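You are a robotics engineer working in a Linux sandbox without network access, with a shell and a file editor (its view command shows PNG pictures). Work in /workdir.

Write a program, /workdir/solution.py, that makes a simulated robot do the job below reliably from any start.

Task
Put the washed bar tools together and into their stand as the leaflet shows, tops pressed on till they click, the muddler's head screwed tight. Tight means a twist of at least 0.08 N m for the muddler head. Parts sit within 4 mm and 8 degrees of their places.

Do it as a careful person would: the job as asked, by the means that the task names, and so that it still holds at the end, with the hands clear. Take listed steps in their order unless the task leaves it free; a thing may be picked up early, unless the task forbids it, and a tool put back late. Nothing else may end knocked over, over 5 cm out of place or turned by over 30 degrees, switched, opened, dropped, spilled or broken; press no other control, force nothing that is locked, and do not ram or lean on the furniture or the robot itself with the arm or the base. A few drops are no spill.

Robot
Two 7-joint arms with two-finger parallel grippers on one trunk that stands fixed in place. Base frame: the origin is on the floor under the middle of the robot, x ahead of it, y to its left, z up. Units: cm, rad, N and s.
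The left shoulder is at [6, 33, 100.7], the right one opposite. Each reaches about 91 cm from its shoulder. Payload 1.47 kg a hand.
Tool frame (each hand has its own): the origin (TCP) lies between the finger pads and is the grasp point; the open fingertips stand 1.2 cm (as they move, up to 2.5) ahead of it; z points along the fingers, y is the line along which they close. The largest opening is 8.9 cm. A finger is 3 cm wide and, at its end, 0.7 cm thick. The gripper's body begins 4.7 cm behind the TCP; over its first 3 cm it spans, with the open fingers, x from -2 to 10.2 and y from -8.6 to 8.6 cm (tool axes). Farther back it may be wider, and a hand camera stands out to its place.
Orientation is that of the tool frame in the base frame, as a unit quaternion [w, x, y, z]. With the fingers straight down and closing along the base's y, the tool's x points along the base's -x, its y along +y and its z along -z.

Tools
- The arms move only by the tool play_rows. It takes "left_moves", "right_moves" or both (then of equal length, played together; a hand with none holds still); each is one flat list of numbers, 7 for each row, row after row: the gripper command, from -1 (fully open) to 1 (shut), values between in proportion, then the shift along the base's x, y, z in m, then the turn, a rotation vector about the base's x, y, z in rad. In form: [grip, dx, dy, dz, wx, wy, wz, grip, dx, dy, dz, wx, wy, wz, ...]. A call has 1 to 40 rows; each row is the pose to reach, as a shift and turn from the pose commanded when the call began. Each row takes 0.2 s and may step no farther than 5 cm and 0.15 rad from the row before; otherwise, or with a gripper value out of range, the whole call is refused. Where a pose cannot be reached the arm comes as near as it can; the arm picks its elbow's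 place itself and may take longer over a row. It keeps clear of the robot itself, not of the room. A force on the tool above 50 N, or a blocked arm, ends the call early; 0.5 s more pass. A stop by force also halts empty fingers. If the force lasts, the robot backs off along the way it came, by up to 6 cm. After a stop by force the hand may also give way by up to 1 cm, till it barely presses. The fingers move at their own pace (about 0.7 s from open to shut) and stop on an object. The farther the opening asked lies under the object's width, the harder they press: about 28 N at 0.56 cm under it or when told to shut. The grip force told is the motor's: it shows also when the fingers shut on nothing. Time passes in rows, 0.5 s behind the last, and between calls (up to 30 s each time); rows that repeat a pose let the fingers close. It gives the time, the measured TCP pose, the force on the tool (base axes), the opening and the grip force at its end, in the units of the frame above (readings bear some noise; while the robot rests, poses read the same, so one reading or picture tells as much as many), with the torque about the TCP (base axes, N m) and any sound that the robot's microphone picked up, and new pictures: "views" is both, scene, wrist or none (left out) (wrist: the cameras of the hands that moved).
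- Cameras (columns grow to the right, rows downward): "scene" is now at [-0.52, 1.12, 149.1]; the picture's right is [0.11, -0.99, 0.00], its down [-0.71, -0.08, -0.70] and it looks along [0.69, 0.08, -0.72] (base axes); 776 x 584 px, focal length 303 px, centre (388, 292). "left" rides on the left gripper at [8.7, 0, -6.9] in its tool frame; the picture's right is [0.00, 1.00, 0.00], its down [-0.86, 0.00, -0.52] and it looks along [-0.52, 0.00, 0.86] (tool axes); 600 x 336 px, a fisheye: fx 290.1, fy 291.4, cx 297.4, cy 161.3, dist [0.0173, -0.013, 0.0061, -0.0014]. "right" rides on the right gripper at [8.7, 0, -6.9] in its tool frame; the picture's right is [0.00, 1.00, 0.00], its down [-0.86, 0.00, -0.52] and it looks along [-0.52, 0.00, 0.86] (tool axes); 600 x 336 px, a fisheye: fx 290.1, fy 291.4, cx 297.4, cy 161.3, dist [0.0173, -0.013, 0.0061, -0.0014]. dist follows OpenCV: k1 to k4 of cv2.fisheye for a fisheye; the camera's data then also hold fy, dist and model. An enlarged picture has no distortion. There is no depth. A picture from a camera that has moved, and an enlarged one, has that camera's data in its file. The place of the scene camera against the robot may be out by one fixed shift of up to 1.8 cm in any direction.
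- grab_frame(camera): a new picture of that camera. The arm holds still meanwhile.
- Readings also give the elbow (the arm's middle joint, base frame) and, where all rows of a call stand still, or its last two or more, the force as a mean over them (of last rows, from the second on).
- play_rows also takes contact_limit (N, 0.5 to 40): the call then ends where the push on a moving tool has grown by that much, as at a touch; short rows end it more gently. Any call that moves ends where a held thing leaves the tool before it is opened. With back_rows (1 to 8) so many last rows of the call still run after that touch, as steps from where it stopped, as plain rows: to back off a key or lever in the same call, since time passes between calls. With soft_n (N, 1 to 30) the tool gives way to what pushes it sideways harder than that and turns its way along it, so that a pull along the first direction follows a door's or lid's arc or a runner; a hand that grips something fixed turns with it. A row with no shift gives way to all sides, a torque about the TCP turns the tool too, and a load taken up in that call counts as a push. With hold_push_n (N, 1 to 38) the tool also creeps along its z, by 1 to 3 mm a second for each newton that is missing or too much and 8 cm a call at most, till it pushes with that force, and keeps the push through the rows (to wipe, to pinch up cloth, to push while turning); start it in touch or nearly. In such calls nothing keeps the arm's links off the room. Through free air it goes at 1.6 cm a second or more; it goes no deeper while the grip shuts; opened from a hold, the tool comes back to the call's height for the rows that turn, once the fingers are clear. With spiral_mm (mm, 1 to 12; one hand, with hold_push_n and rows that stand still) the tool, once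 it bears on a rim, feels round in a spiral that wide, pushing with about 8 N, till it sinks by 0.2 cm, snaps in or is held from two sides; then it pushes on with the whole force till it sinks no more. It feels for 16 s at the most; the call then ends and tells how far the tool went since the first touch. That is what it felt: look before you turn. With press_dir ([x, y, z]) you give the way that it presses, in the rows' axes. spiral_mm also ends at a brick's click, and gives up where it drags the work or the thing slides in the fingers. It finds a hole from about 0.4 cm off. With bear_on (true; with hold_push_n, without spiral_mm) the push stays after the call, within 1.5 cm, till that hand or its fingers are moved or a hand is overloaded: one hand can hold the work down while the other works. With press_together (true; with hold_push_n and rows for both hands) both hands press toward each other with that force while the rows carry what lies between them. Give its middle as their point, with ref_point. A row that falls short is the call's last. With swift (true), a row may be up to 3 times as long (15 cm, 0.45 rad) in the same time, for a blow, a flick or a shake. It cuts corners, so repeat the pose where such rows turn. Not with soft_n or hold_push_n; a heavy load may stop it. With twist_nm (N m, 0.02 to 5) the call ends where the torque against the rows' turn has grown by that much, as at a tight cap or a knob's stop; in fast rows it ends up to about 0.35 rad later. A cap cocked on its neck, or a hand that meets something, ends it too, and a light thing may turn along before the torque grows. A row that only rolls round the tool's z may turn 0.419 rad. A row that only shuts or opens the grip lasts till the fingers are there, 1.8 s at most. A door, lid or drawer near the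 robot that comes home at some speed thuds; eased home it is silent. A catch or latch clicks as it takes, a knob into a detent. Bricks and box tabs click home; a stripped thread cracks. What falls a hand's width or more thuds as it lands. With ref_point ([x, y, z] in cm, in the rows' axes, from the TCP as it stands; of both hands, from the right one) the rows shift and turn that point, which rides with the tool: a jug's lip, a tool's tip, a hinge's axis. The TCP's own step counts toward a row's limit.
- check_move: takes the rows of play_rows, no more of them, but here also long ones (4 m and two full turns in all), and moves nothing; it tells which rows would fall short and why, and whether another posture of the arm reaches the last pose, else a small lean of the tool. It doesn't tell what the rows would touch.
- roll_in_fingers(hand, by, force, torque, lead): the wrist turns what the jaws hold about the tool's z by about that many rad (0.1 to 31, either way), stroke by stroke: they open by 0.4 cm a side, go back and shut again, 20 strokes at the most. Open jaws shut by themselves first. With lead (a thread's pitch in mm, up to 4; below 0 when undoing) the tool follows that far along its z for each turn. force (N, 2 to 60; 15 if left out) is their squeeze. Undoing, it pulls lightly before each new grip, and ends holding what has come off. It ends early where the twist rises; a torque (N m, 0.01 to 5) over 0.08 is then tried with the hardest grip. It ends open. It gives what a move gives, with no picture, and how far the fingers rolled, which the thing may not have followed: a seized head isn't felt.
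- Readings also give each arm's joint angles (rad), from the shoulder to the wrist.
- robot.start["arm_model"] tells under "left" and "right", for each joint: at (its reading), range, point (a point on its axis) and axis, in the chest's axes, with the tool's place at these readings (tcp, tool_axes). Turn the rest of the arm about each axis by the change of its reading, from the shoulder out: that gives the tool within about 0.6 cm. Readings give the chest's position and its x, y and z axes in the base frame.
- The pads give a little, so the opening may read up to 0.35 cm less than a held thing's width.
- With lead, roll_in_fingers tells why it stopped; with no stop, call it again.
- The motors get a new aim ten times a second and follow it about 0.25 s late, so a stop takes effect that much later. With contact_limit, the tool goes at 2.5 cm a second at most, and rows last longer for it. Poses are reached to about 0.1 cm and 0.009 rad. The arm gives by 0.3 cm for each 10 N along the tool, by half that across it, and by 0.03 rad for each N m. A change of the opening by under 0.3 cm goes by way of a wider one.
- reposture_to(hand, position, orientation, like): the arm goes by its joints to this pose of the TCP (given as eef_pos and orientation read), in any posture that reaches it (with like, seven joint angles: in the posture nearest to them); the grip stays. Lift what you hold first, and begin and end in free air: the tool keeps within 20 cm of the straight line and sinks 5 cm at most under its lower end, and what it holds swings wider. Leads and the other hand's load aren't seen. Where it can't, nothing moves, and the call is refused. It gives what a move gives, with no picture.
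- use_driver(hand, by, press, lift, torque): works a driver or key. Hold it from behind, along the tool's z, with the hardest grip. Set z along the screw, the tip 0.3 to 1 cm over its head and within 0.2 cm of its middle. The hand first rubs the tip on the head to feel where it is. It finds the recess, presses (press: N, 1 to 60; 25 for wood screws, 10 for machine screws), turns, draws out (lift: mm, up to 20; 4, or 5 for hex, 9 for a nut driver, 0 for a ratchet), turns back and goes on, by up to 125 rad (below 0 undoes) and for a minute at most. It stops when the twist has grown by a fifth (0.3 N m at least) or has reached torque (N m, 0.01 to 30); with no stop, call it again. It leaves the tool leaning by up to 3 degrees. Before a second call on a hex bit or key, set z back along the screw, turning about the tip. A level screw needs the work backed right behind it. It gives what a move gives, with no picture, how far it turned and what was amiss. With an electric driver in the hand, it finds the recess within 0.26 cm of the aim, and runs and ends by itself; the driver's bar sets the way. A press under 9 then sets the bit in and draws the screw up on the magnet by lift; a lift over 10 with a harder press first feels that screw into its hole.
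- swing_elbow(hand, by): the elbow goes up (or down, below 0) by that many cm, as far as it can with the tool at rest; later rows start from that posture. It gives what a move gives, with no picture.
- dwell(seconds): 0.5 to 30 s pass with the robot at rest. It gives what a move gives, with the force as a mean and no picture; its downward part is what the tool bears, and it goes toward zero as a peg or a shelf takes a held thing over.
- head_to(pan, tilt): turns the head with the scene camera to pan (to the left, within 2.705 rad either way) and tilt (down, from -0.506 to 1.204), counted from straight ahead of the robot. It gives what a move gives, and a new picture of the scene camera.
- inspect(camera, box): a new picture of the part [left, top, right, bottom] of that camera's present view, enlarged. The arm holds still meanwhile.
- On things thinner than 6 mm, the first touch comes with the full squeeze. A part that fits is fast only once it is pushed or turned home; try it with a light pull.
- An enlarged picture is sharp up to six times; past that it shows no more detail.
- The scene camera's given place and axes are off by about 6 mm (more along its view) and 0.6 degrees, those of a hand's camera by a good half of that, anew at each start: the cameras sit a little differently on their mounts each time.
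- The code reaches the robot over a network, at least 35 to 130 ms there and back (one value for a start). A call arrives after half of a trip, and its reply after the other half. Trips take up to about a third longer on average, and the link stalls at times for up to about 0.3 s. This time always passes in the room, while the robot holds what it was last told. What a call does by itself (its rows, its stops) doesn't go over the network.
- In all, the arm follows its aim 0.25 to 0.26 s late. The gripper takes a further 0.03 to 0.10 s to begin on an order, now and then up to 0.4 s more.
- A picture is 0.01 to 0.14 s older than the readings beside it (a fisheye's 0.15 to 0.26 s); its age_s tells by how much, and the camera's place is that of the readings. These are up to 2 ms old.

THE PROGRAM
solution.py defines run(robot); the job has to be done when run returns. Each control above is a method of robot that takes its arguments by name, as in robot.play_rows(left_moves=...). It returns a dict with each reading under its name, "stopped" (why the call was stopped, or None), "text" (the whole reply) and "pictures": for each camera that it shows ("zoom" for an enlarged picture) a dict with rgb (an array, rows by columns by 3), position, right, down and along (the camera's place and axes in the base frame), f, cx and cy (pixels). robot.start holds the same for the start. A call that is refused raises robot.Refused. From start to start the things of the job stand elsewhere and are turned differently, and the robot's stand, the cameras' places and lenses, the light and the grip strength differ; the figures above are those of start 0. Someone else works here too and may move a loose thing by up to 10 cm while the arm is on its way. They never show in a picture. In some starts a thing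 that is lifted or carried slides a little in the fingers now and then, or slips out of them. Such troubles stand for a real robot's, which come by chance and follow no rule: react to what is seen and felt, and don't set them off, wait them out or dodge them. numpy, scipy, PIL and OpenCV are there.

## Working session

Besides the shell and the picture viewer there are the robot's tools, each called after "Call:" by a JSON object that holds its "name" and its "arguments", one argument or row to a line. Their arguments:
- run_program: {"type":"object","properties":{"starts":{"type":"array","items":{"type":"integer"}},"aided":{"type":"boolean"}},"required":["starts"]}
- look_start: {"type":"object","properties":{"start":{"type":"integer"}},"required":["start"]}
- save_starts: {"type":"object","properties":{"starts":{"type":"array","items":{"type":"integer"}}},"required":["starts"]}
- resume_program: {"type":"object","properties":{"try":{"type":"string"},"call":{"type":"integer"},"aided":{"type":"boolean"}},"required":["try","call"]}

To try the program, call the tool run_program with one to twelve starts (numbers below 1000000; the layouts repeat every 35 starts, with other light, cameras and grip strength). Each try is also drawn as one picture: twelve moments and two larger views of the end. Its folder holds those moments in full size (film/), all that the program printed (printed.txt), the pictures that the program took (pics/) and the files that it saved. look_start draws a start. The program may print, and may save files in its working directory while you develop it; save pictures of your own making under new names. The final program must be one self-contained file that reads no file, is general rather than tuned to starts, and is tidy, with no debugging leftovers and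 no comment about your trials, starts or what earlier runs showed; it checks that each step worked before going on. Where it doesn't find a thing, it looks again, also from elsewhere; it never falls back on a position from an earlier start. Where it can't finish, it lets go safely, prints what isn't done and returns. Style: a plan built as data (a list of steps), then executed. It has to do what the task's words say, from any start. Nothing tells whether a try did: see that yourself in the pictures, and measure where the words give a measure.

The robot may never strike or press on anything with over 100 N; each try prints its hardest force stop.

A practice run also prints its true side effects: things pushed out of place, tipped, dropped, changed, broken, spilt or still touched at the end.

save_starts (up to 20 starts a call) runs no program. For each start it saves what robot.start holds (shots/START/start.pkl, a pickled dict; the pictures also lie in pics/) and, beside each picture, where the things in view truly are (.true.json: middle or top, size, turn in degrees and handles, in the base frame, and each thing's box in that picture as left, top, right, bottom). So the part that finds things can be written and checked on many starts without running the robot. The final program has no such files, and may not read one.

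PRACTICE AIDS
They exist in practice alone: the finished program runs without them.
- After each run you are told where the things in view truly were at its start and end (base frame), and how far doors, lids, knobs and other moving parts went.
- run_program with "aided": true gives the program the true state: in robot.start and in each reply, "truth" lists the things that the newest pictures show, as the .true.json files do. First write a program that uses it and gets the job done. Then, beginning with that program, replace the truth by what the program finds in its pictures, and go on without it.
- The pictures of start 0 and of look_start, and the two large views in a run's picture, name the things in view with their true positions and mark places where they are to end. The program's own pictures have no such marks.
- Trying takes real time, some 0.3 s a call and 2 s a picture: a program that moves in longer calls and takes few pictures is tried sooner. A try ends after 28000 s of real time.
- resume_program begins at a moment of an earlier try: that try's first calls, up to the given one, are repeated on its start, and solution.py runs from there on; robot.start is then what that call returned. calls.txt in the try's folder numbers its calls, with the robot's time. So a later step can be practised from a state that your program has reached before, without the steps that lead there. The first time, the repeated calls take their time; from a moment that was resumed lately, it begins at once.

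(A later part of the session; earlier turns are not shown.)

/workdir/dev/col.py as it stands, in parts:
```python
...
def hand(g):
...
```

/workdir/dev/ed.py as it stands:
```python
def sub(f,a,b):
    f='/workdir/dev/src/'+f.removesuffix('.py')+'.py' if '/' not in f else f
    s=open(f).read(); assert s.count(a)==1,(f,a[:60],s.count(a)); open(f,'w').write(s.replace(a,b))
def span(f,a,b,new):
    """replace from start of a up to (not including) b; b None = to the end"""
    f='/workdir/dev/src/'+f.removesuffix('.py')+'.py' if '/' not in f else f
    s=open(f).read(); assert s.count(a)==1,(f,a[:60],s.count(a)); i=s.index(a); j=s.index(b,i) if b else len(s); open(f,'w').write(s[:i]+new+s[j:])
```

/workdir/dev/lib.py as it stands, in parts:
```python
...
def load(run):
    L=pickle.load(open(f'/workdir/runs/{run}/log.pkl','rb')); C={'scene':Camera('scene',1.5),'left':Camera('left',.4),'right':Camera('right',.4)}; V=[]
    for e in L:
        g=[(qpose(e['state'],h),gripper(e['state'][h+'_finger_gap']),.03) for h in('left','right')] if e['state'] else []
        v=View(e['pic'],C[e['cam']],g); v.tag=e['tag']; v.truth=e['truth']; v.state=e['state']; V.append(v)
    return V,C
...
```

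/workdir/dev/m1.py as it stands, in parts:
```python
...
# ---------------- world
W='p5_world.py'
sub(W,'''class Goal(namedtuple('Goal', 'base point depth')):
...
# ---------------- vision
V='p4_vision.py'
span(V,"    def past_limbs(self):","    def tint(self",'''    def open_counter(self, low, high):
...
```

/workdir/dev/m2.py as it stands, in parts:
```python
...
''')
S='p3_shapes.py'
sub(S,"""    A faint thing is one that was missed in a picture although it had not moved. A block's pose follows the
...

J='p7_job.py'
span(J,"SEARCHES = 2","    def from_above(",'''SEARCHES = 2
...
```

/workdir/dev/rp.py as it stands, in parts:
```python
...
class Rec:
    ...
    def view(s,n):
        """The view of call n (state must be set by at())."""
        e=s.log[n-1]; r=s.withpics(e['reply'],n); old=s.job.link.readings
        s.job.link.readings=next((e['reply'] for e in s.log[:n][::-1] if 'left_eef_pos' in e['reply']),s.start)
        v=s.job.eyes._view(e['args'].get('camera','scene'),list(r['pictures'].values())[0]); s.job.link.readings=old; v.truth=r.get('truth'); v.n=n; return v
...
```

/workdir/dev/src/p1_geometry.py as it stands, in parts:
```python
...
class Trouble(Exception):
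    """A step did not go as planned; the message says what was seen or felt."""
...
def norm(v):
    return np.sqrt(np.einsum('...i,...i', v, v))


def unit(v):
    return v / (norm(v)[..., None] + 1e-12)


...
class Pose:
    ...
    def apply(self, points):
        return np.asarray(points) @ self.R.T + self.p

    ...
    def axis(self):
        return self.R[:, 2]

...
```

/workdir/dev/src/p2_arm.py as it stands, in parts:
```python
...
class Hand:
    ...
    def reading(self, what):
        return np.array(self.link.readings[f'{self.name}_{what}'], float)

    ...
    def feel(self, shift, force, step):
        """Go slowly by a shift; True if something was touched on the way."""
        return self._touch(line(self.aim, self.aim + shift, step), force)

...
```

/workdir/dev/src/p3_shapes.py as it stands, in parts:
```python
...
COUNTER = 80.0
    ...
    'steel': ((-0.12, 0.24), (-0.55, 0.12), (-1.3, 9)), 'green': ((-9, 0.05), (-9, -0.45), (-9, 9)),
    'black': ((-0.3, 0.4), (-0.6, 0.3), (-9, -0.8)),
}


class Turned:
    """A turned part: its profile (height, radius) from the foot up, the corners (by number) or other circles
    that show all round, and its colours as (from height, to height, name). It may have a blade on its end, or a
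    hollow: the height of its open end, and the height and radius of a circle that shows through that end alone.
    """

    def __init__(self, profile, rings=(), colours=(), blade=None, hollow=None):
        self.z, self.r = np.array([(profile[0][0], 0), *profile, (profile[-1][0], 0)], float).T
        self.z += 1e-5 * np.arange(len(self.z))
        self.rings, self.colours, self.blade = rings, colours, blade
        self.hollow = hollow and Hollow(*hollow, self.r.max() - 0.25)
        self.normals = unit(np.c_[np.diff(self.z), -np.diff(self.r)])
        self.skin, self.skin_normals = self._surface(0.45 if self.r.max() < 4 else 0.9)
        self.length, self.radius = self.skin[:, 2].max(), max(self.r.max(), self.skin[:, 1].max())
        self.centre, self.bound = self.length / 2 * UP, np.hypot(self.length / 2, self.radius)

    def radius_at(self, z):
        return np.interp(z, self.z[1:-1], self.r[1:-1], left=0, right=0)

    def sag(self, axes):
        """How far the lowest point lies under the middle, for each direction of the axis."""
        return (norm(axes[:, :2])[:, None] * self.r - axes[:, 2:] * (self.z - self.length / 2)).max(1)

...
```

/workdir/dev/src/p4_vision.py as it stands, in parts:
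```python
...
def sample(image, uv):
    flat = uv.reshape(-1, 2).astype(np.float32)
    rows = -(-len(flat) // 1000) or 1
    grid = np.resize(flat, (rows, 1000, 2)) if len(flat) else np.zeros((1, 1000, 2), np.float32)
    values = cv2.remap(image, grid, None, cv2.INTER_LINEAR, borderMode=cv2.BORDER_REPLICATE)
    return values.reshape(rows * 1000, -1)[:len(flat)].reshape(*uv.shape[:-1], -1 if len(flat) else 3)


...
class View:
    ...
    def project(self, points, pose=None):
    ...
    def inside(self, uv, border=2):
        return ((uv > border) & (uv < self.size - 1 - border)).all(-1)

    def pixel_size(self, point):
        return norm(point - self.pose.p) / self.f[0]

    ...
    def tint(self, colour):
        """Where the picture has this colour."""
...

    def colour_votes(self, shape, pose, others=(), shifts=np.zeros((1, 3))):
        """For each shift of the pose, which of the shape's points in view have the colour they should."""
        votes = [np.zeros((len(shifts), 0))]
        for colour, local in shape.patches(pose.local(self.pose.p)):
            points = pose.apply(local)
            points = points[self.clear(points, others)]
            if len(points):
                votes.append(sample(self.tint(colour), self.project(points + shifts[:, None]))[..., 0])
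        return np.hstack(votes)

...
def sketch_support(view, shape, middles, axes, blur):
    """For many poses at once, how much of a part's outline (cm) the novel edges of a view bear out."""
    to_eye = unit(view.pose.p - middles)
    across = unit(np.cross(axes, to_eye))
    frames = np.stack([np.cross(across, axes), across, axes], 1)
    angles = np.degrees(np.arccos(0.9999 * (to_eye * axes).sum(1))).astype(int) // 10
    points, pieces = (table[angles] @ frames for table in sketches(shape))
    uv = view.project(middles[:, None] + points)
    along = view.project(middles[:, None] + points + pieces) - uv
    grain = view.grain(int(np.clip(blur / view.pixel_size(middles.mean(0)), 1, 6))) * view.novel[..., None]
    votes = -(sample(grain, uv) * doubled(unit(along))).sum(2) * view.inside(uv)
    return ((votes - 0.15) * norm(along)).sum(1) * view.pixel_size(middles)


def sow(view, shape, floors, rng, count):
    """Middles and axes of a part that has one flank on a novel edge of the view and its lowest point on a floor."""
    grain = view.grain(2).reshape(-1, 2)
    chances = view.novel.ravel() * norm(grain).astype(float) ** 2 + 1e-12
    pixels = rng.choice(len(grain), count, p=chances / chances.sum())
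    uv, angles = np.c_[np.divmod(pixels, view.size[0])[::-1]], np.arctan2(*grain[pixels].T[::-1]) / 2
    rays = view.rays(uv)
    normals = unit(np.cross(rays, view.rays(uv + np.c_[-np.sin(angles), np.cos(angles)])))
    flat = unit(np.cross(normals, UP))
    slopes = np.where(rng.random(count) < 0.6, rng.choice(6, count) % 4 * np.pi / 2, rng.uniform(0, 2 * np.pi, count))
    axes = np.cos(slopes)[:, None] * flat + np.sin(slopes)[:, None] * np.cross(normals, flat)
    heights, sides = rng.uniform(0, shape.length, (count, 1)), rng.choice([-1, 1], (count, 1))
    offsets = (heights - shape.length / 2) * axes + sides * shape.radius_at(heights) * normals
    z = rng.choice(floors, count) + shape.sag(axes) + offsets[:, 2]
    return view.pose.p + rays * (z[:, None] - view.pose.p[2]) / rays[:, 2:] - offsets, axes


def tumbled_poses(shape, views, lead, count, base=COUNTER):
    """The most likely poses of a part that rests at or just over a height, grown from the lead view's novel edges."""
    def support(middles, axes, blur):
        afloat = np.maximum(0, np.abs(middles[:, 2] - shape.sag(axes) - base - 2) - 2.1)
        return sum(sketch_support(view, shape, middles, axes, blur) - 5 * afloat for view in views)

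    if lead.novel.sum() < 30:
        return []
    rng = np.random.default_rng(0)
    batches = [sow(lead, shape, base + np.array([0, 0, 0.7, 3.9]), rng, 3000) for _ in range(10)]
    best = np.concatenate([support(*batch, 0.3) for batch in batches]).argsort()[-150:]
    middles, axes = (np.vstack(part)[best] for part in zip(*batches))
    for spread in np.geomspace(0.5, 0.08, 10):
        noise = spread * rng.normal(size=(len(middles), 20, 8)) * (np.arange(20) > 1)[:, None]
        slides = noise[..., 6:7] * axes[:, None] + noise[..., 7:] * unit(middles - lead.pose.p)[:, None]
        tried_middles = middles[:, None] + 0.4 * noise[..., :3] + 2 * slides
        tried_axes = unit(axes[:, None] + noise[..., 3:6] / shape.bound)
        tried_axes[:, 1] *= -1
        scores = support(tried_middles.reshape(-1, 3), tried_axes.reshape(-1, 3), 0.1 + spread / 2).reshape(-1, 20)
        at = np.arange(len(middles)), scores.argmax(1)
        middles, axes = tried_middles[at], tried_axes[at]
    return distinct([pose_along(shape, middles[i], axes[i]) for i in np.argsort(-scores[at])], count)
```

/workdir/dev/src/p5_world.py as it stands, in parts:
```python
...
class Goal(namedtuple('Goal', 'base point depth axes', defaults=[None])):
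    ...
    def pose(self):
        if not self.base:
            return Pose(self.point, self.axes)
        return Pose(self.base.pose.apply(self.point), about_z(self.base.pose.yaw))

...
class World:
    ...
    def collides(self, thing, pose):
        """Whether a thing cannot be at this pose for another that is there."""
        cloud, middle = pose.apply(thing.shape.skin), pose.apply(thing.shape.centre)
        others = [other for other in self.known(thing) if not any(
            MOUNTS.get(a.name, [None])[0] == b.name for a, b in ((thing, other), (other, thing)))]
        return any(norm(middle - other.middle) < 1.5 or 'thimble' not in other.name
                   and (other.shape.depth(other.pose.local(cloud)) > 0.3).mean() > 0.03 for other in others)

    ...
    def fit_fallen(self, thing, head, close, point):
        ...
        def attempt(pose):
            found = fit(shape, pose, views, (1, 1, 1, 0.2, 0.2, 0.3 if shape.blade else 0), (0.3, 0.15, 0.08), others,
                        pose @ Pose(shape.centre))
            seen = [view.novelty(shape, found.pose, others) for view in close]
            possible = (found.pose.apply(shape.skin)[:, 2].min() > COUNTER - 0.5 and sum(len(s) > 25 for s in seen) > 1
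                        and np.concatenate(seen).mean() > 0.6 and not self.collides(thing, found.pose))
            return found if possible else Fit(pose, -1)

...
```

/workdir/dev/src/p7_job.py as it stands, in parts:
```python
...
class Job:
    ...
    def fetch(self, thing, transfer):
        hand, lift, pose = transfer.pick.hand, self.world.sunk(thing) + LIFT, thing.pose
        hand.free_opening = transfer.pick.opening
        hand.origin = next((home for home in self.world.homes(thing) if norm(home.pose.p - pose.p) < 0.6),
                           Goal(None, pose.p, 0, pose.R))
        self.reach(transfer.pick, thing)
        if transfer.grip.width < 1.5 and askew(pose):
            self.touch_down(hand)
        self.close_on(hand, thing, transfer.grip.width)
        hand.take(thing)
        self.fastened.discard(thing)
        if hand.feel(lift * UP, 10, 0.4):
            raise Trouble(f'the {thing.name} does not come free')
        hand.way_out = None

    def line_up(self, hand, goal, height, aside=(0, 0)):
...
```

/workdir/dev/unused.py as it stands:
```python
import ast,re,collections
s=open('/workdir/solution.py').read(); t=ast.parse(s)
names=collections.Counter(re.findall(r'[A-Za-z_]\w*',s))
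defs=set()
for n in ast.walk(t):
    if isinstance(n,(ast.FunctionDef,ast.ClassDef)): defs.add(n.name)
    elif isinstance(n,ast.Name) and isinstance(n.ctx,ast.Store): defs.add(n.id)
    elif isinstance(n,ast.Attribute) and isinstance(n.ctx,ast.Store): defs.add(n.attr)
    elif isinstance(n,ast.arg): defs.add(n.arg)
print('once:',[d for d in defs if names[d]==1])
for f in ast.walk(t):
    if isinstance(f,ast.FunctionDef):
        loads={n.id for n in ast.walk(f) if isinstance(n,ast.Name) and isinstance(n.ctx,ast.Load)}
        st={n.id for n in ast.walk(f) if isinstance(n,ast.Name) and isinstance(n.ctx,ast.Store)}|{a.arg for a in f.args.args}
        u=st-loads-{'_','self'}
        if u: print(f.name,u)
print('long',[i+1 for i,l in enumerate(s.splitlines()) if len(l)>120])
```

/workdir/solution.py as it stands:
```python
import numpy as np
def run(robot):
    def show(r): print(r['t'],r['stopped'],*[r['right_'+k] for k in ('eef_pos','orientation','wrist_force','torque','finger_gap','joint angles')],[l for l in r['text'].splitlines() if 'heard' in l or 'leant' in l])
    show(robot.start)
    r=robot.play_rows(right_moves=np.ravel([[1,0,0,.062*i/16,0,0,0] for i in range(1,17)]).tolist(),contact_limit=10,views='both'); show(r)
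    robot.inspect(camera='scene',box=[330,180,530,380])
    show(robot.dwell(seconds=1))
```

```bash
cd /workdir/dev; cat > _e.py <<'EOF'
from ed import *
# lifting
sub('p7_job.py','''        if hand.feel(lift * UP, 10, 0.4):
            raise Trouble(f'the {thing.name} does not come free')
        hand.way_out = None
''','''        self.lift(hand, lift)
        hand.way_out = None

    def lift(self, hand, height):
        """Draw the load straight up, going on after a passing jolt; if it is held fast, let it down again."""
        start = hand.aim.p[2]
        for _ in range(3):
            if not hand.feel((start + height - hand.aim.p[2]) * UP, 10, 0.4):
                return
            if norm(hand.reading('wrist_force')) > 9:
                break
        hand.feel((start - hand.aim.p[2]) * UP, 14, 0.3)
        raise Trouble(f'the {hand.load.name} does not come free')
''')
# colour marks
sub('p3_shapes.py','''    'black': ((-0.3, 0.4), (-0.6, 0.3), (-9, -0.8)),
}
''','''    'black': ((-0.3, 0.4), (-0.6, 0.3), (-9, -0.8)),
}
VIVID = ('red', 'yellow')
Mark = namedtuple('Mark', 'height colour')
''')
sub('p3_shapes.py','''        self.hollow = hollow and''','''        self.mark = next((Mark((low + high) / 2, colour) for low, high, colour in colours if colour in VIVID), None)
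        self.hollow = hollow and''')
sub('p3_shapes.py','''    hollow: the height of its open end, and the height and radius of a circle that shows through that end alone.
''','''    hollow: the height of its open end, and the height and radius of a circle that shows through that end alone.
    A band of a vivid colour is its mark.
''')
sub('p4_vision.py','''    def colour_votes(self''','''    def shows_mark(self, shape, middles, axes):
        """For many poses at once, whether the part's mark, if it has one, falls on its colour."""
        if not shape.mark:
            return np.ones(len(middles))
        uv = self.project(middles + (shape.mark.height - shape.length / 2) * axes)
        return sample(self.tint(shape.mark.colour), uv)[:, 0] * self.inside(uv)

    def colour_votes(self''')
sub('p4_vision.py','''    return ((votes - 0.15) * norm(along)).sum(1) * view.pixel_size(middles)
''','''    votes *= 0.3 + 0.7 * view.shows_mark(shape, middles, axes)[:, None]
    return ((votes - 0.15) * norm(along)).sum(1) * view.pixel_size(middles)
''')
span('p4_vision.py','def sow(','def tumbled_poses','''def scatter(chances, rng, count):
    """Pixels of a picture, drawn by their chances."""
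    chances = chances.astype(float) + 1e-12
    pixels = rng.choice(chances.size, count, p=chances.ravel() / chances.sum())
    return np.c_[np.divmod(pixels, chances.shape[1])[::-1]]


def by_flank(view, shape, rng, count):
    """Ways for a part to have a flank on a novel edge: the ray to it, its offset from the middle, and the axis."""
    grain = view.grain(2)
    uv = scatter(view.novel * norm(grain) ** 2, rng, count)
    rays, angles = view.rays(uv), np.arctan2(*grain[uv[:, 1], uv[:, 0]].T[::-1]) / 2
    normals = unit(np.cross(rays, view.rays(uv + np.c_[-np.sin(angles), np.cos(angles)])))
    flat = unit(np.cross(normals, UP))
    slopes = np.where(rng.random(count) < 0.6, rng.choice(6, count) % 4 * np.pi / 2, rng.uniform(0, 2 * np.pi, count))
    axes = np.cos(slopes)[:, None] * flat + np.sin(slopes)[:, None] * np.cross(normals, flat)
    heights, sides = rng.uniform(0, shape.length, (count, 1)), rng.choice([-1, 1], (count, 1))
    return rays, (heights - shape.length / 2) * axes + sides * shape.radius_at(heights) * normals, axes


def by_mark(view, shape, rng, count):
    """The same for a part that has its mark on a novel patch of that colour."""
    rays = view.rays(scatter(view.novel * view.tint(shape.mark.colour), rng, count))
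    axes = unit(rng.normal(size=(count, 3)) * np.where(rng.random((count, 1)) < 0.4, [1, 1, 0.05], 1))
    return rays, (shape.mark.height - shape.length / 2) * axes, axes


''')
sub('p4_vision.py','''    if lead.novel.sum() < 30:
        return []
    rng = np.random.default_rng(0)
    batches = [sow(lead, shape, base + np.array([0, 0, 0.7, 3.9]), rng, 3000) for _ in range(10)]
''','''    def sow(rays, offsets, axes):
        z = base + rng.choice([0, 0, 0.7, 3.9], len(axes)) + shape.sag(axes) + offsets[:, 2]
        return lead.pose.p + rays * (z[:, None] - lead.pose.p[2]) / rays[:, 2:] - offsets, axes

    if lead.novel.sum() < 30:
        return []
    rng = np.random.default_rng(0)
    batches = [sow(*seeds(lead, shape, rng, 3000)) for seeds in [by_flank] * 10 + [by_mark] * 10 * bool(shape.mark)]
''')
sub('p5_world.py','''            possible = (found.pose.apply(shape.skin)[:, 2].min() > COUNTER - 0.5 and sum(len(s) > 25 for s in seen) > 1
                        and np.concatenate(seen).mean() > 0.6 and not self.collides(thing, found.pose))
''','''            marks = sum(view.shows_mark(shape, found.pose.apply([shape.centre]), found.pose.axis)[0] for view in views)
            possible = (found.pose.apply(shape.skin)[:, 2].min() > COUNTER - 0.5 and sum(len(s) > 25 for s in seen) > 1
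                        and np.concatenate(seen).mean() > 0.6 and marks > 1 and not self.collides(thing, found.pose))
''')
EOF
python3 _e.py; OMP_NUM_THREADS=1 python3 b5.py
```

```text
[(array([ 57.943, -12.382,  82.5  ]), 3.5), (array([62.284, 53.719, 82.5  ]), 3.5), (array([ 54.765, -10.515,  82.5  ]), 11)]
true [ 54.996 -10.301  83.061] 23.102511732946375
    [60.5  4.1 83. ] 41 -> [60.7  3.7 83.2] 44 0.23 True
    [ 55.1 -10.4  83.2] 23 -> [ 55.  -10.5  83.1] 22 0.70 False
    [54.7 -9.6 83.3] 25 -> [ 54.8 -10.   83.1] 23 0.67 False
    [ 54.8 -10.5  80.6] 0 -> [ 54.9 -10.6  80.6] 1 -0.05 False
    [55.   2.6 80.8] 0 -> [55.3  2.9 80.8] 3 0.05 False
    [ 54.8 -10.5  80.6] 0 -> [ 54.9 -10.6  80.6] 1 -0.05 False
    [ 54.4 -17.7  80. ] 0 -> [ 54.5 -17.6  79.9] 1 0.28 True
    [ 52.9 -12.4  80. ] 0 -> [ 53.  -12.1  79.8] 1 0.13 True
    [ 52.4 -12.6  91.4] 158 -> [ 52.4 -12.7  91.7] 158 0.25 False
    [ 52.6 -12.4  90.8] 158 -> [ 52.7 -12.4  90.7] 158 0.28 True
    [ 52.2 -12.7  92.1] 158 -> [ 52.2 -12.9  92.3] 158 0.19 False
    [ 52.8 -12.3  90.1] 158 -> [ 52.9 -12.3  90.1] 158 0.29 True
    [ 52.  -12.9  92.7] 158 -> [ 52.  -13.   92.8] 158 0.09 False
    [ 55.  -10.5  83.1] 22 -> [ 55.  -10.5  83.1] 22 0.70 False
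0.7003102323550993 (array([ 55.036, -10.513,  83.06 ]), np.float64(21.701668508477823))
[np.float64(0.7456087907080748), np.float64(0.4728388158697675), np.float64(0.7385528791642361), np.float64(0.5933055580271438)] [np.float64(0.8313253012048193), np.float64(0.9278350515463918), np.float64(0.8131868131868132)]
```

```bash
cd /workdir; cat dev/build.sh; ls dev dev/src dev/bak; wc -l dev/src/*.py; bash dev/build.sh final; python3 dev/unused.py; wc -l solution.py
```

```text
#!/bin/bash
# build.sh [final | extra files...]
cd /workdir/dev
if [ "$1" = final ]; then cat src/p*.py > ../solution.py; else cat src/p*.py hook.py "$@" > ../solution.py; fi
d=bak/$(date +%d_%H%M%S); mkdir -p $d; cp -r src hook.py $d/
python3 -m py_compile ../solution.py && wc -l ../solution.py; rm -rf ../__pycache__
dev:
_e.py
a1.py
a2.py
a3.py
a4.py
a5.py
a6.py
a7.py
b1.py
b2.py
b3.py
b4.py
b5.py
bak
base.py
base2.py
build.sh
cal0.pkl
cal011.pkl
cam.py
case.py
col.py
dd.py
drop.py
dry.py
e1.py
e10.py
e2.py
e3.py
e4.py
e5.py
e6.py
e7.py
e8.py
e9.py
ed.py
f1.py
fall.py
fall2.py
fall3.py
fall4.py
falls0.pkl
falls10.pkl
g1.py
g2.py
g3.py
g4.py
hook.py
inject.py
inst.py
k2.py
kin.py
layouts.pkl
lib.py
m1.py
m2.py
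m3.py
out
prof.py
rp.py
sh.py
sheet.py
src
stands.pkl
stuck.pkl
sv.py
t1.py
t10.py
t2.py
t3.py
t4.py
t5.py
t6.py
t7.py
t8.py
t9.py
u1.py
u2.py
u3.py
u4.py
u5.py
u6.py
u7.py
unused.py
v1.py
v2.py
v3.py
v4.py
var.py
w1.py
w2.py
w3.py
w4.py
w5.py
x1.py
x2.py
x3.py
x4.py
x5.py
x6.py
x7.py
y1.py
y2.py
y3.py
y4.py
y5.py
y6.py
z1.py
z2.py
z3.py
z3.sh
z4.py
z5.py
z6.py
z7.py
z8.py
z9.py

dev/bak:
21_221104
21_221114
21_231640
21_231722
22_011428
22_015539
22_025317
22_025359
22_025459
22_025540
22_025624
22_033326
22_044808
22_055401
22_084659
22_132046
22_135151

dev/src:
p1_geometry.py
p2_arm.py
p3_shapes.py
p4_vision.py
p5_world.py
p6_planner.py
p7_job.py
p8_plan.py
   192 dev/src/p1_geometry.py
   241 dev/src/p2_arm.py
   276 dev/src/p3_shapes.py
   428 dev/src/p4_vision.py
   389 dev/src/p5_world.py
   443 dev/src/p6_planner.py
   555 dev/src/p7_job.py
    73 dev/src/p8_plan.py
  2597 total
2597 ../solution.py
once: ['__getitem__', '__matmul__', '__add__']
patches {'eye'}
patches {'eye'}
edges {'eye'}
hides {'margin'}
press {'goal'}
long []
2597 solution.py
```

```bash
cd /workdir/dev/src; cat p1_geometry.py p2_arm.py
```

```text
"""Assemble the bar tool set in its stand, in the order of the leaflet.

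Lengths are in cm and angles in degrees unless a name says otherwise. Every
part is found by fitting the edges of its known shape to the pictures.
"""
import contextlib
import functools
import itertools
from collections import namedtuple

import cv2
import numpy as np
from scipy.spatial import cKDTree
from scipy.spatial.transform import Rotation

# --------------------------------------------------------------------------
# Geometry
# --------------------------------------------------------------------------

UP = np.array([0.0, 0.0, 1.0])


class Trouble(Exception):
    """A step did not go as planned; the message says what was seen or felt."""


class Blocked(Trouble):
    """An arm did not get to where it was sent."""


class Stuck(Trouble):
    """There is no way to do a step as things stand."""


def norm(v):
    return np.sqrt(np.einsum('...i,...i', v, v))


def unit(v):
    return v / (norm(v)[..., None] + 1e-12)


def level(v):
    return np.asarray(v) * [1, 1, 0]


def turn(rotvec):
    """Rotation matrix of a rotation vector (rad)."""
    return cv2.Rodrigues(np.asarray(rotvec, float))[0]


def rotvec(matrix):
    return Rotation.from_matrix(matrix).as_rotvec()


def about_z(degrees):
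    return turn([0, 0, np.radians(degrees)])


def about_y(degrees):
    return turn([0, np.radians(degrees), 0])


def bearing(v):
    return np.degrees(np.arctan2(v[1], v[0]))


def wrapped(degrees, period=360):
    return (degrees + period / 2) % period - period / 2


def fan(step, count):
    """Angles to both sides of 0, smallest first."""
    return sorted(range(-count * step, count * step + 1, step), key=abs)


class Pose:
    """A position p and a rotation matrix R."""

    def __init__(self, p=(0, 0, 0), R=None):
        self.p = np.array(p, float)
        self.R = np.eye(3) if R is None else R

    def __matmul__(self, other):
        return Pose(self.apply(other.p), self.R @ other.R)

    def __add__(self, shift):
        return Pose(self.p + shift, self.R)

    def inverse(self):
        R = np.linalg.inv(self.R)
        return Pose(-R @ self.p, R)

    def apply(self, points):
        return np.asarray(points) @ self.R.T + self.p

    def local(self, points):
        return (np.asarray(points) - self.p) @ self.R

    def at_height(self, z):
        return Pose([self.p[0], self.p[1], z], self.R)

    def turned(self, R, centre):
        return Pose(centre + R @ (self.p - centre), R @ self.R)

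    @property
    def axis(self):
        return self.R[:, 2]

    @property
    def tilt(self):
        return np.degrees(np.arccos(np.clip(self.R[2, 2], -1, 1)))

    @property
    def yaw(self):
        return bearing(self.R[:, 1]) - 90


def askew(pose):
    return 15 < pose.tilt < 165


def spun(pose, degrees):
    return pose @ Pose(R=about_z(degrees))


def line(a, b, step, turn_step=0.13):
    """Poses from a (left out) to b, at most step cm and turn_step rad apart."""
    w = rotvec(b.R @ a.R.T)
    n = int(max(1, np.ceil(norm(b.p - a.p) / step), np.ceil(norm(w) / turn_step)))
    return [Pose(a.p + (b.p - a.p) * i / n, turn(w * i / n) @ a.R) for i in range(1, n + 1)]


def polyline(poses, step, turn_step=0.13):
    return [p for a, b in zip(poses, poses[1:]) for p in line(a, b, step, turn_step)]


def attitude(heading, pitch):
    """Tool axes: fingers leaning from straight down toward heading, camera on top."""
    return about_z(heading) @ about_y(-pitch) @ np.diag([1.0, -1.0, -1.0])


class Boxes:
    """A rigid set of boxes, each given as (centre, axes, half sizes)."""

    def __init__(self, boxes):
        self.centres, self.axes, self.halves = (np.array(x, float) for x in zip(*boxes))
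        self._rows = self.axes.transpose(2, 0, 1).copy()
        self._origins, self._halves = (self._rows * self.centres).sum(2)[..., None], self.halves.T[..., None]

    def _local(self, points):
        """The points' coordinates by axis, box and point."""
        return self._rows @ points.T - self._origins

    def distance(self, points):
        """Signed distance from each point to the nearest box."""
        d = np.abs(self._local(points)) - self._halves
        return (np.sqrt((np.maximum(d, 0) ** 2).sum(0)) + np.minimum(d.max(0), 0)).min(0)

    def hides(self, points, eye, margin=0.0):
        """Which points have a box between them and the eye; the eye's own housing does not count."""
        start, end, half = self._local(points), self._local(eye[None]), self._halves + margin
        a, b = (-half - start) / (end - start + 1e-9), (half - start) / (end - start + 1e-9)
        crossed = np.maximum(np.minimum(a, b).max(0), 0) < np.minimum(np.maximum(a, b).min(0), 1)
        return (crossed & (np.abs(end) > half + 1).any(0)).any(0)

    def bounds(self):
        return self.skin.min(0), self.skin.max(0)

    def skin(self):
        points = []
        for centre, axes, half in zip(self.centres, self.axes, self.halves):
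            grid = np.stack(np.meshgrid(*[np.linspace(-h, h, int(1.5 * h) + 2) for h in half]), -1)
            grid = grid.reshape(-1, 3)
            points.append(centre + grid[(np.abs(grid) > half - 1e-6).any(1)] @ axes.T)
        return np.vstack(points)


def box(low, high):
    low, high = np.array(low, float), np.array(high, float)
    return (low + high) / 2, np.eye(3), (high - low) / 2


def bar(a, b, half_width, half_thickness, across=(1.0, 0.0, 0.0)):
    a, b = np.array(a, float), np.array(b, float)
    along = unit(b - a)
    across = unit(across - (along @ across) * along)
    axes = np.column_stack([across, np.cross(along, across), along])
    return (a + b) / 2, axes, (half_width, half_thickness, norm(b - a) / 2)


# --------------------------------------------------------------------------
# Arms and grippers
# --------------------------------------------------------------------------

FULL_GAP = 8.9
FINGER_HALF_WIDTH = 1.5
EASY_POSTURE = np.array([0.0, -0.2, 0.0, 1.9, 0.0, 1.0, 0.0])
LEVEL_POSTURE = np.array([-0.08, 0.72, 0.66, 1.9, -2.8, 0.9, 2.6])
GAPS = (0, 1, 2.2, 4.5, 6.7, 8.9)


def fingertip(gap):
    """How far the fingertips stand ahead of the TCP."""
    return np.interp(gap, GAPS, (2.45, 2.55, 2.55, 2.45, 2.0, 1.2))


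@functools.lru_cache(64)
def gripper(gap):
    """The gripper's shape in the tool frame: fingers, their links, body, camera and wrist."""
    tip, y = fingertip(gap), gap / 2
    link_y = np.interp(gap, GAPS, (5.1, 5.6, 6.2, 7.2, 7.9, 8.6))
    link_z = np.interp(gap, GAPS, (-3.7, -3.9, -4.1, -4.6, -5.6, -6.9))
    boxes = [box([-2.3, -5.1, -8], [2.3, 5.1, -4.7]), box([-3.7, -5.1, -16], [3.7, 5.1, -8]),
             box([-5.8, -1.6, -12.2], [-3, 1.6, -8.1]), box([-3.8, -3.8, -29], [3.8, 5.5, -16]),
             box([7.4, -1.7, -10], [11.1, 1.7, -6.4]), bar([3.7, 0, -12.5], [9.2, 0, -9], 1.2, 1, (0, 1, 0))]
    for s in (1, -1):
        boxes += [bar([0, s * (y + 0.45), tip], [0, s * (y + 0.45), tip - 2], FINGER_HALF_WIDTH, 0.45),
                  bar([0, s * (y + 0.75), tip - 2], [0, s * (y + 0.75), tip - 5], FINGER_HALF_WIDTH, 0.75),
                  bar([0, s * (y + 1), tip - 4.5], [0, s * (link_y - 0.3), link_z - 0.3], 0.9, 0.6),
                  bar([0, s * (link_y - 0.6), link_z], [0, s * 4.3, -9.5], 0.9, 0.6)]
    return Boxes(boxes)


class Kinematics:
    """One arm's joints, and how they follow the tool."""

    def __init__(self, model, chest):
        self.zero = np.array(model['at'])
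        self.low, self.high = np.array(model['range']).T
        self.points = chest.apply(model['point'])
        self.axes = unit(np.array(model['axis'])) @ chest.R.T
        self.tool = chest @ Pose(model['tcp'], np.array(model['tool_axes']).T)
        self.shoulder = self.points[0]

    def forward(self, q):
        """The tool's pose, and a point on and the direction of each joint's axis."""
        R, t = np.eye(3), np.zeros(3)
        points, axes = np.empty((7, 3)), np.empty((7, 3))
        for i, (point, axis, angle) in enumerate(zip(self.points, self.axes, q - self.zero)):
            points[i], axes[i] = R @ point + t, R @ axis
            R = R @ turn(axis * angle)
            t = points[i] - R @ point
        return Pose(t, R) @ self.tool, points, axes

    def solve(self, pose, q, rounds=60):
        """The joint angles nearest to q that give the pose, or None."""
        for _ in range(rounds):
            tool, points, axes = self.forward(q)
            error = np.r_[(pose.p - tool.p) / 30, rotvec(pose.R @ tool.R.T)]
            if norm(error) < 2e-3:
                return q
            J = np.vstack([np.cross(axes, tool.p - points).T / 30, axes.T])
            dq = J.T @ np.linalg.solve(J @ J.T + 1e-3 * np.eye(6), error)
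            q = np.clip(q + dq * min(1, 0.3 / np.abs(dq).max()), self.low, self.high)
        return None

    def limbs(self, q):
        """The shape of the arm from the shoulder to the wrist, whose motor stands out to one side."""
        tool, points, axes = self.forward(q)
        shoulder, elbow, wrist = points[[1, 3, 5]]
        return Boxes([bar(shoulder, elbow, 5.5, 5.5, axes[3]), bar(elbow, wrist, 5.5, 5.5, axes[3]),
                      bar(wrist, tool.apply([0, 0, -24]), 5.5, 5.5, axes[5]),
                      bar(wrist, wrist + 9.5 * axes[5], 4.8, 4.8, axes[4])])

    def easy(self, q):
        """Whether a posture keeps off the joints' stops and off full stretch."""
        return (q > self.low + 0.08).all() and (q < self.high - 0.08).all() and q[3] > 0.62

    def follow(self, q, poses):
        """The postures along a row of poses, or None where the arm cannot follow smoothly."""
        postures = []
        for pose in poses:
            new = self.solve(pose, q, 8)
            if new is None or not self.easy(new) or np.abs(new - q).max() > 0.6:
                return None
            q = new
            postures.append(q)
        return postures


class Link:
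    """The connection to the robot; keeps its newest readings and what it heard."""

    def __init__(self, robot):
        self.robot = robot
        self.readings = robot.start
        self.sounds = []

    def call(self, name, **arguments):
        try:
            reply = getattr(self.robot, name)(**arguments)
        except self.robot.Refused as refusal:
            raise Blocked(f'{name} was refused: {refusal}') from None
        if 'left_eef_pos' in reply:
            self.readings = reply
        for text in reply['text'].splitlines():
            if text.startswith('heard:'):
                self.sounds += text[6:].replace(',', ' ').split()
        return reply


class Hand:
    """One arm with its gripper, and the thing it holds (load, whose pose in the tool frame is hold)."""

    def __init__(self, link, name):
        start = link.readings
        self.link, self.name = link, name
        self.side = 1 if name == 'left' else -1
        chest = Pose(start['chest position'], np.array(start['chest axes']).T)
        self.arm = Kinematics(start['arm_model'][name], chest)
        self.aim, self.opening = self.pose, FULL_GAP
        self.load, self.hold, self.load_width = None, None, 0
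        self.way_out, self.free_opening, self.origin = None, FULL_GAP, None

    def reading(self, what):
        return np.array(self.link.readings[f'{self.name}_{what}'], float)

    @property
    def pose(self):
        w, x, y, z = self.reading('orientation')
        return Pose(self.reading('eef_pos'), Rotation.from_quat([x, y, z, w]).as_matrix())

    @property
    def gap(self):
        return round(float(self.reading('finger_gap')), 2)

    @property
    def joints(self):
        return self.reading('joint angles')

    def heading_to(self, point):
        return bearing(point - self.arm.shoulder)

    def pinch(self, pose):
        """The point of a part's axis that is nearest to the middle of the pads."""
        return pose.apply(pose.local(self.pose.apply([0, 0, 1.5]))[2] * UP)

    def take(self, thing):
        """Note that the fingers hold the thing, and have brought its axis midway between them."""
        tool, pose = self.pose, thing.pose
        closing, pinch = tool.R[:, 1], self.pinch(pose)
        pose = pose.turned(turn(np.cross(closing, pose.axis) * (closing @ pose.axis)), pinch)
        thing.pose = pose + closing * (closing @ (tool.p - pinch))
        self.load, self.hold, self.load_width = thing, tool.inverse() @ thing.pose, self.gap

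    def _mind_load(self, stopped):
        thing = self.load
        if thing:
            thing.pose = self.pose @ self.hold
            if self.gap < 0.45 * self.load_width or 'left the tool' in (stopped or ''):
                self.load = None
                thing.lose(astray=True)
                raise Trouble(f'the {thing.name} left the fingers')

    def play(self, poses, opening=None, **options):
        """Pass through the poses, one a row. Returns why it stopped, or None."""
        if opening is not None:
            self.opening = min(opening, FULL_GAP)
        stopped = None
        while poses and not stopped:
            batch, poses = poses[:40], poses[40:]
            rows = [np.r_[1 - 2 * self.opening / FULL_GAP, (pose.p - self.aim.p) / 100,
                          rotvec(pose.R @ self.aim.R.T)] for pose in batch]
            stopped = self.link.call('play_rows', **{f'{self.name}_moves': np.ravel(rows).tolist()},
                                     **options)['stopped']
            self.aim = self.pose if stopped or 'hold_push_n' in options else batch[-1]
            self._mind_load(stopped)
        return stopped

    def _arrive(self, pose, stopped=None):
        miss = norm(self.pose.p - pose.p)
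        if miss > 0.6:
            self.aim = self.pose
        if stopped or miss > 2.0:
            raise Blocked(f'the {self.name} hand stopped: {stopped or "it fell short"}')

    def _touch(self, rows, force):
        stopped = self.play(rows, contact_limit=force)
        if stopped and 'as much as was asked' not in stopped:
            raise Blocked(f'the {self.name} hand stopped: {stopped}')
        if 'leant on' in self.link.readings['text']:
            raise Blocked(f'the {self.name} arm touched something')
        return bool(stopped)

    def move(self, *poses, opening=None):
        """Go through free air by straight lines, and check that the tool got there."""
        rows = []
        for a, b in zip([self.aim, *poses], poses):
            rows += rows[-1:] + line(a, b, 2.5 if self.load else 4.0)
        self._arrive(poses[-1], self.play(rows, opening))

    def carry(self, *poses):
        """Take the load gently along straight lines; False if it touched something, and has backed off."""
        rows = [self.aim, *polyline([self.aim, *poses], 2.0)]
        if self._touch(rows[1:], 4):
            self.move(rows[max(0, np.argmin([norm(row.p - self.pose.p) for row in rows]) - 1)])
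            return False
        self._arrive(poses[-1])
        return True

    def rise(self, z):
        """Go up to a height, or as near to it as the arm gets."""
        if self.aim.p[2] < z:
            self.play(line(self.aim, self.aim.at_height(z), 4.0))
            self.aim = self.pose

    def feel(self, shift, force, step):
        """Go slowly by a shift; True if something was touched on the way."""
        return self._touch(line(self.aim, self.aim + shift, step), force)

    def grip(self, opening):
        self.play([self.aim], opening)

    def trim(self, tip, goal, tolerance=0.05):
        """Take up the joints' play: bring tip (tool frame) to goal."""
        for _ in range(4):
            error = goal - self.pose.apply(tip)
            if norm(error * [1, 1, 0.25]) < tolerance:
                return
            self.move(self.aim + error * max(0.65, 1 - 0.1 / norm(error)))

    def swing(self, pose, posture):
        """Go to a pose by the joints, ending in the given posture."""
        x, y, z, w = Rotation.from_matrix(pose.R).as_quat()
        stopped = self.link.call('reposture_to', hand=self.name, position=pose.p.tolist(),
                                 orientation=[w, x, y, z], like=list(posture))['stopped']
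        self.aim = self.pose if stopped else pose
        self._mind_load(stopped)
        if stopped:
            raise Blocked(f'the {self.name} hand stopped: {stopped}')
```

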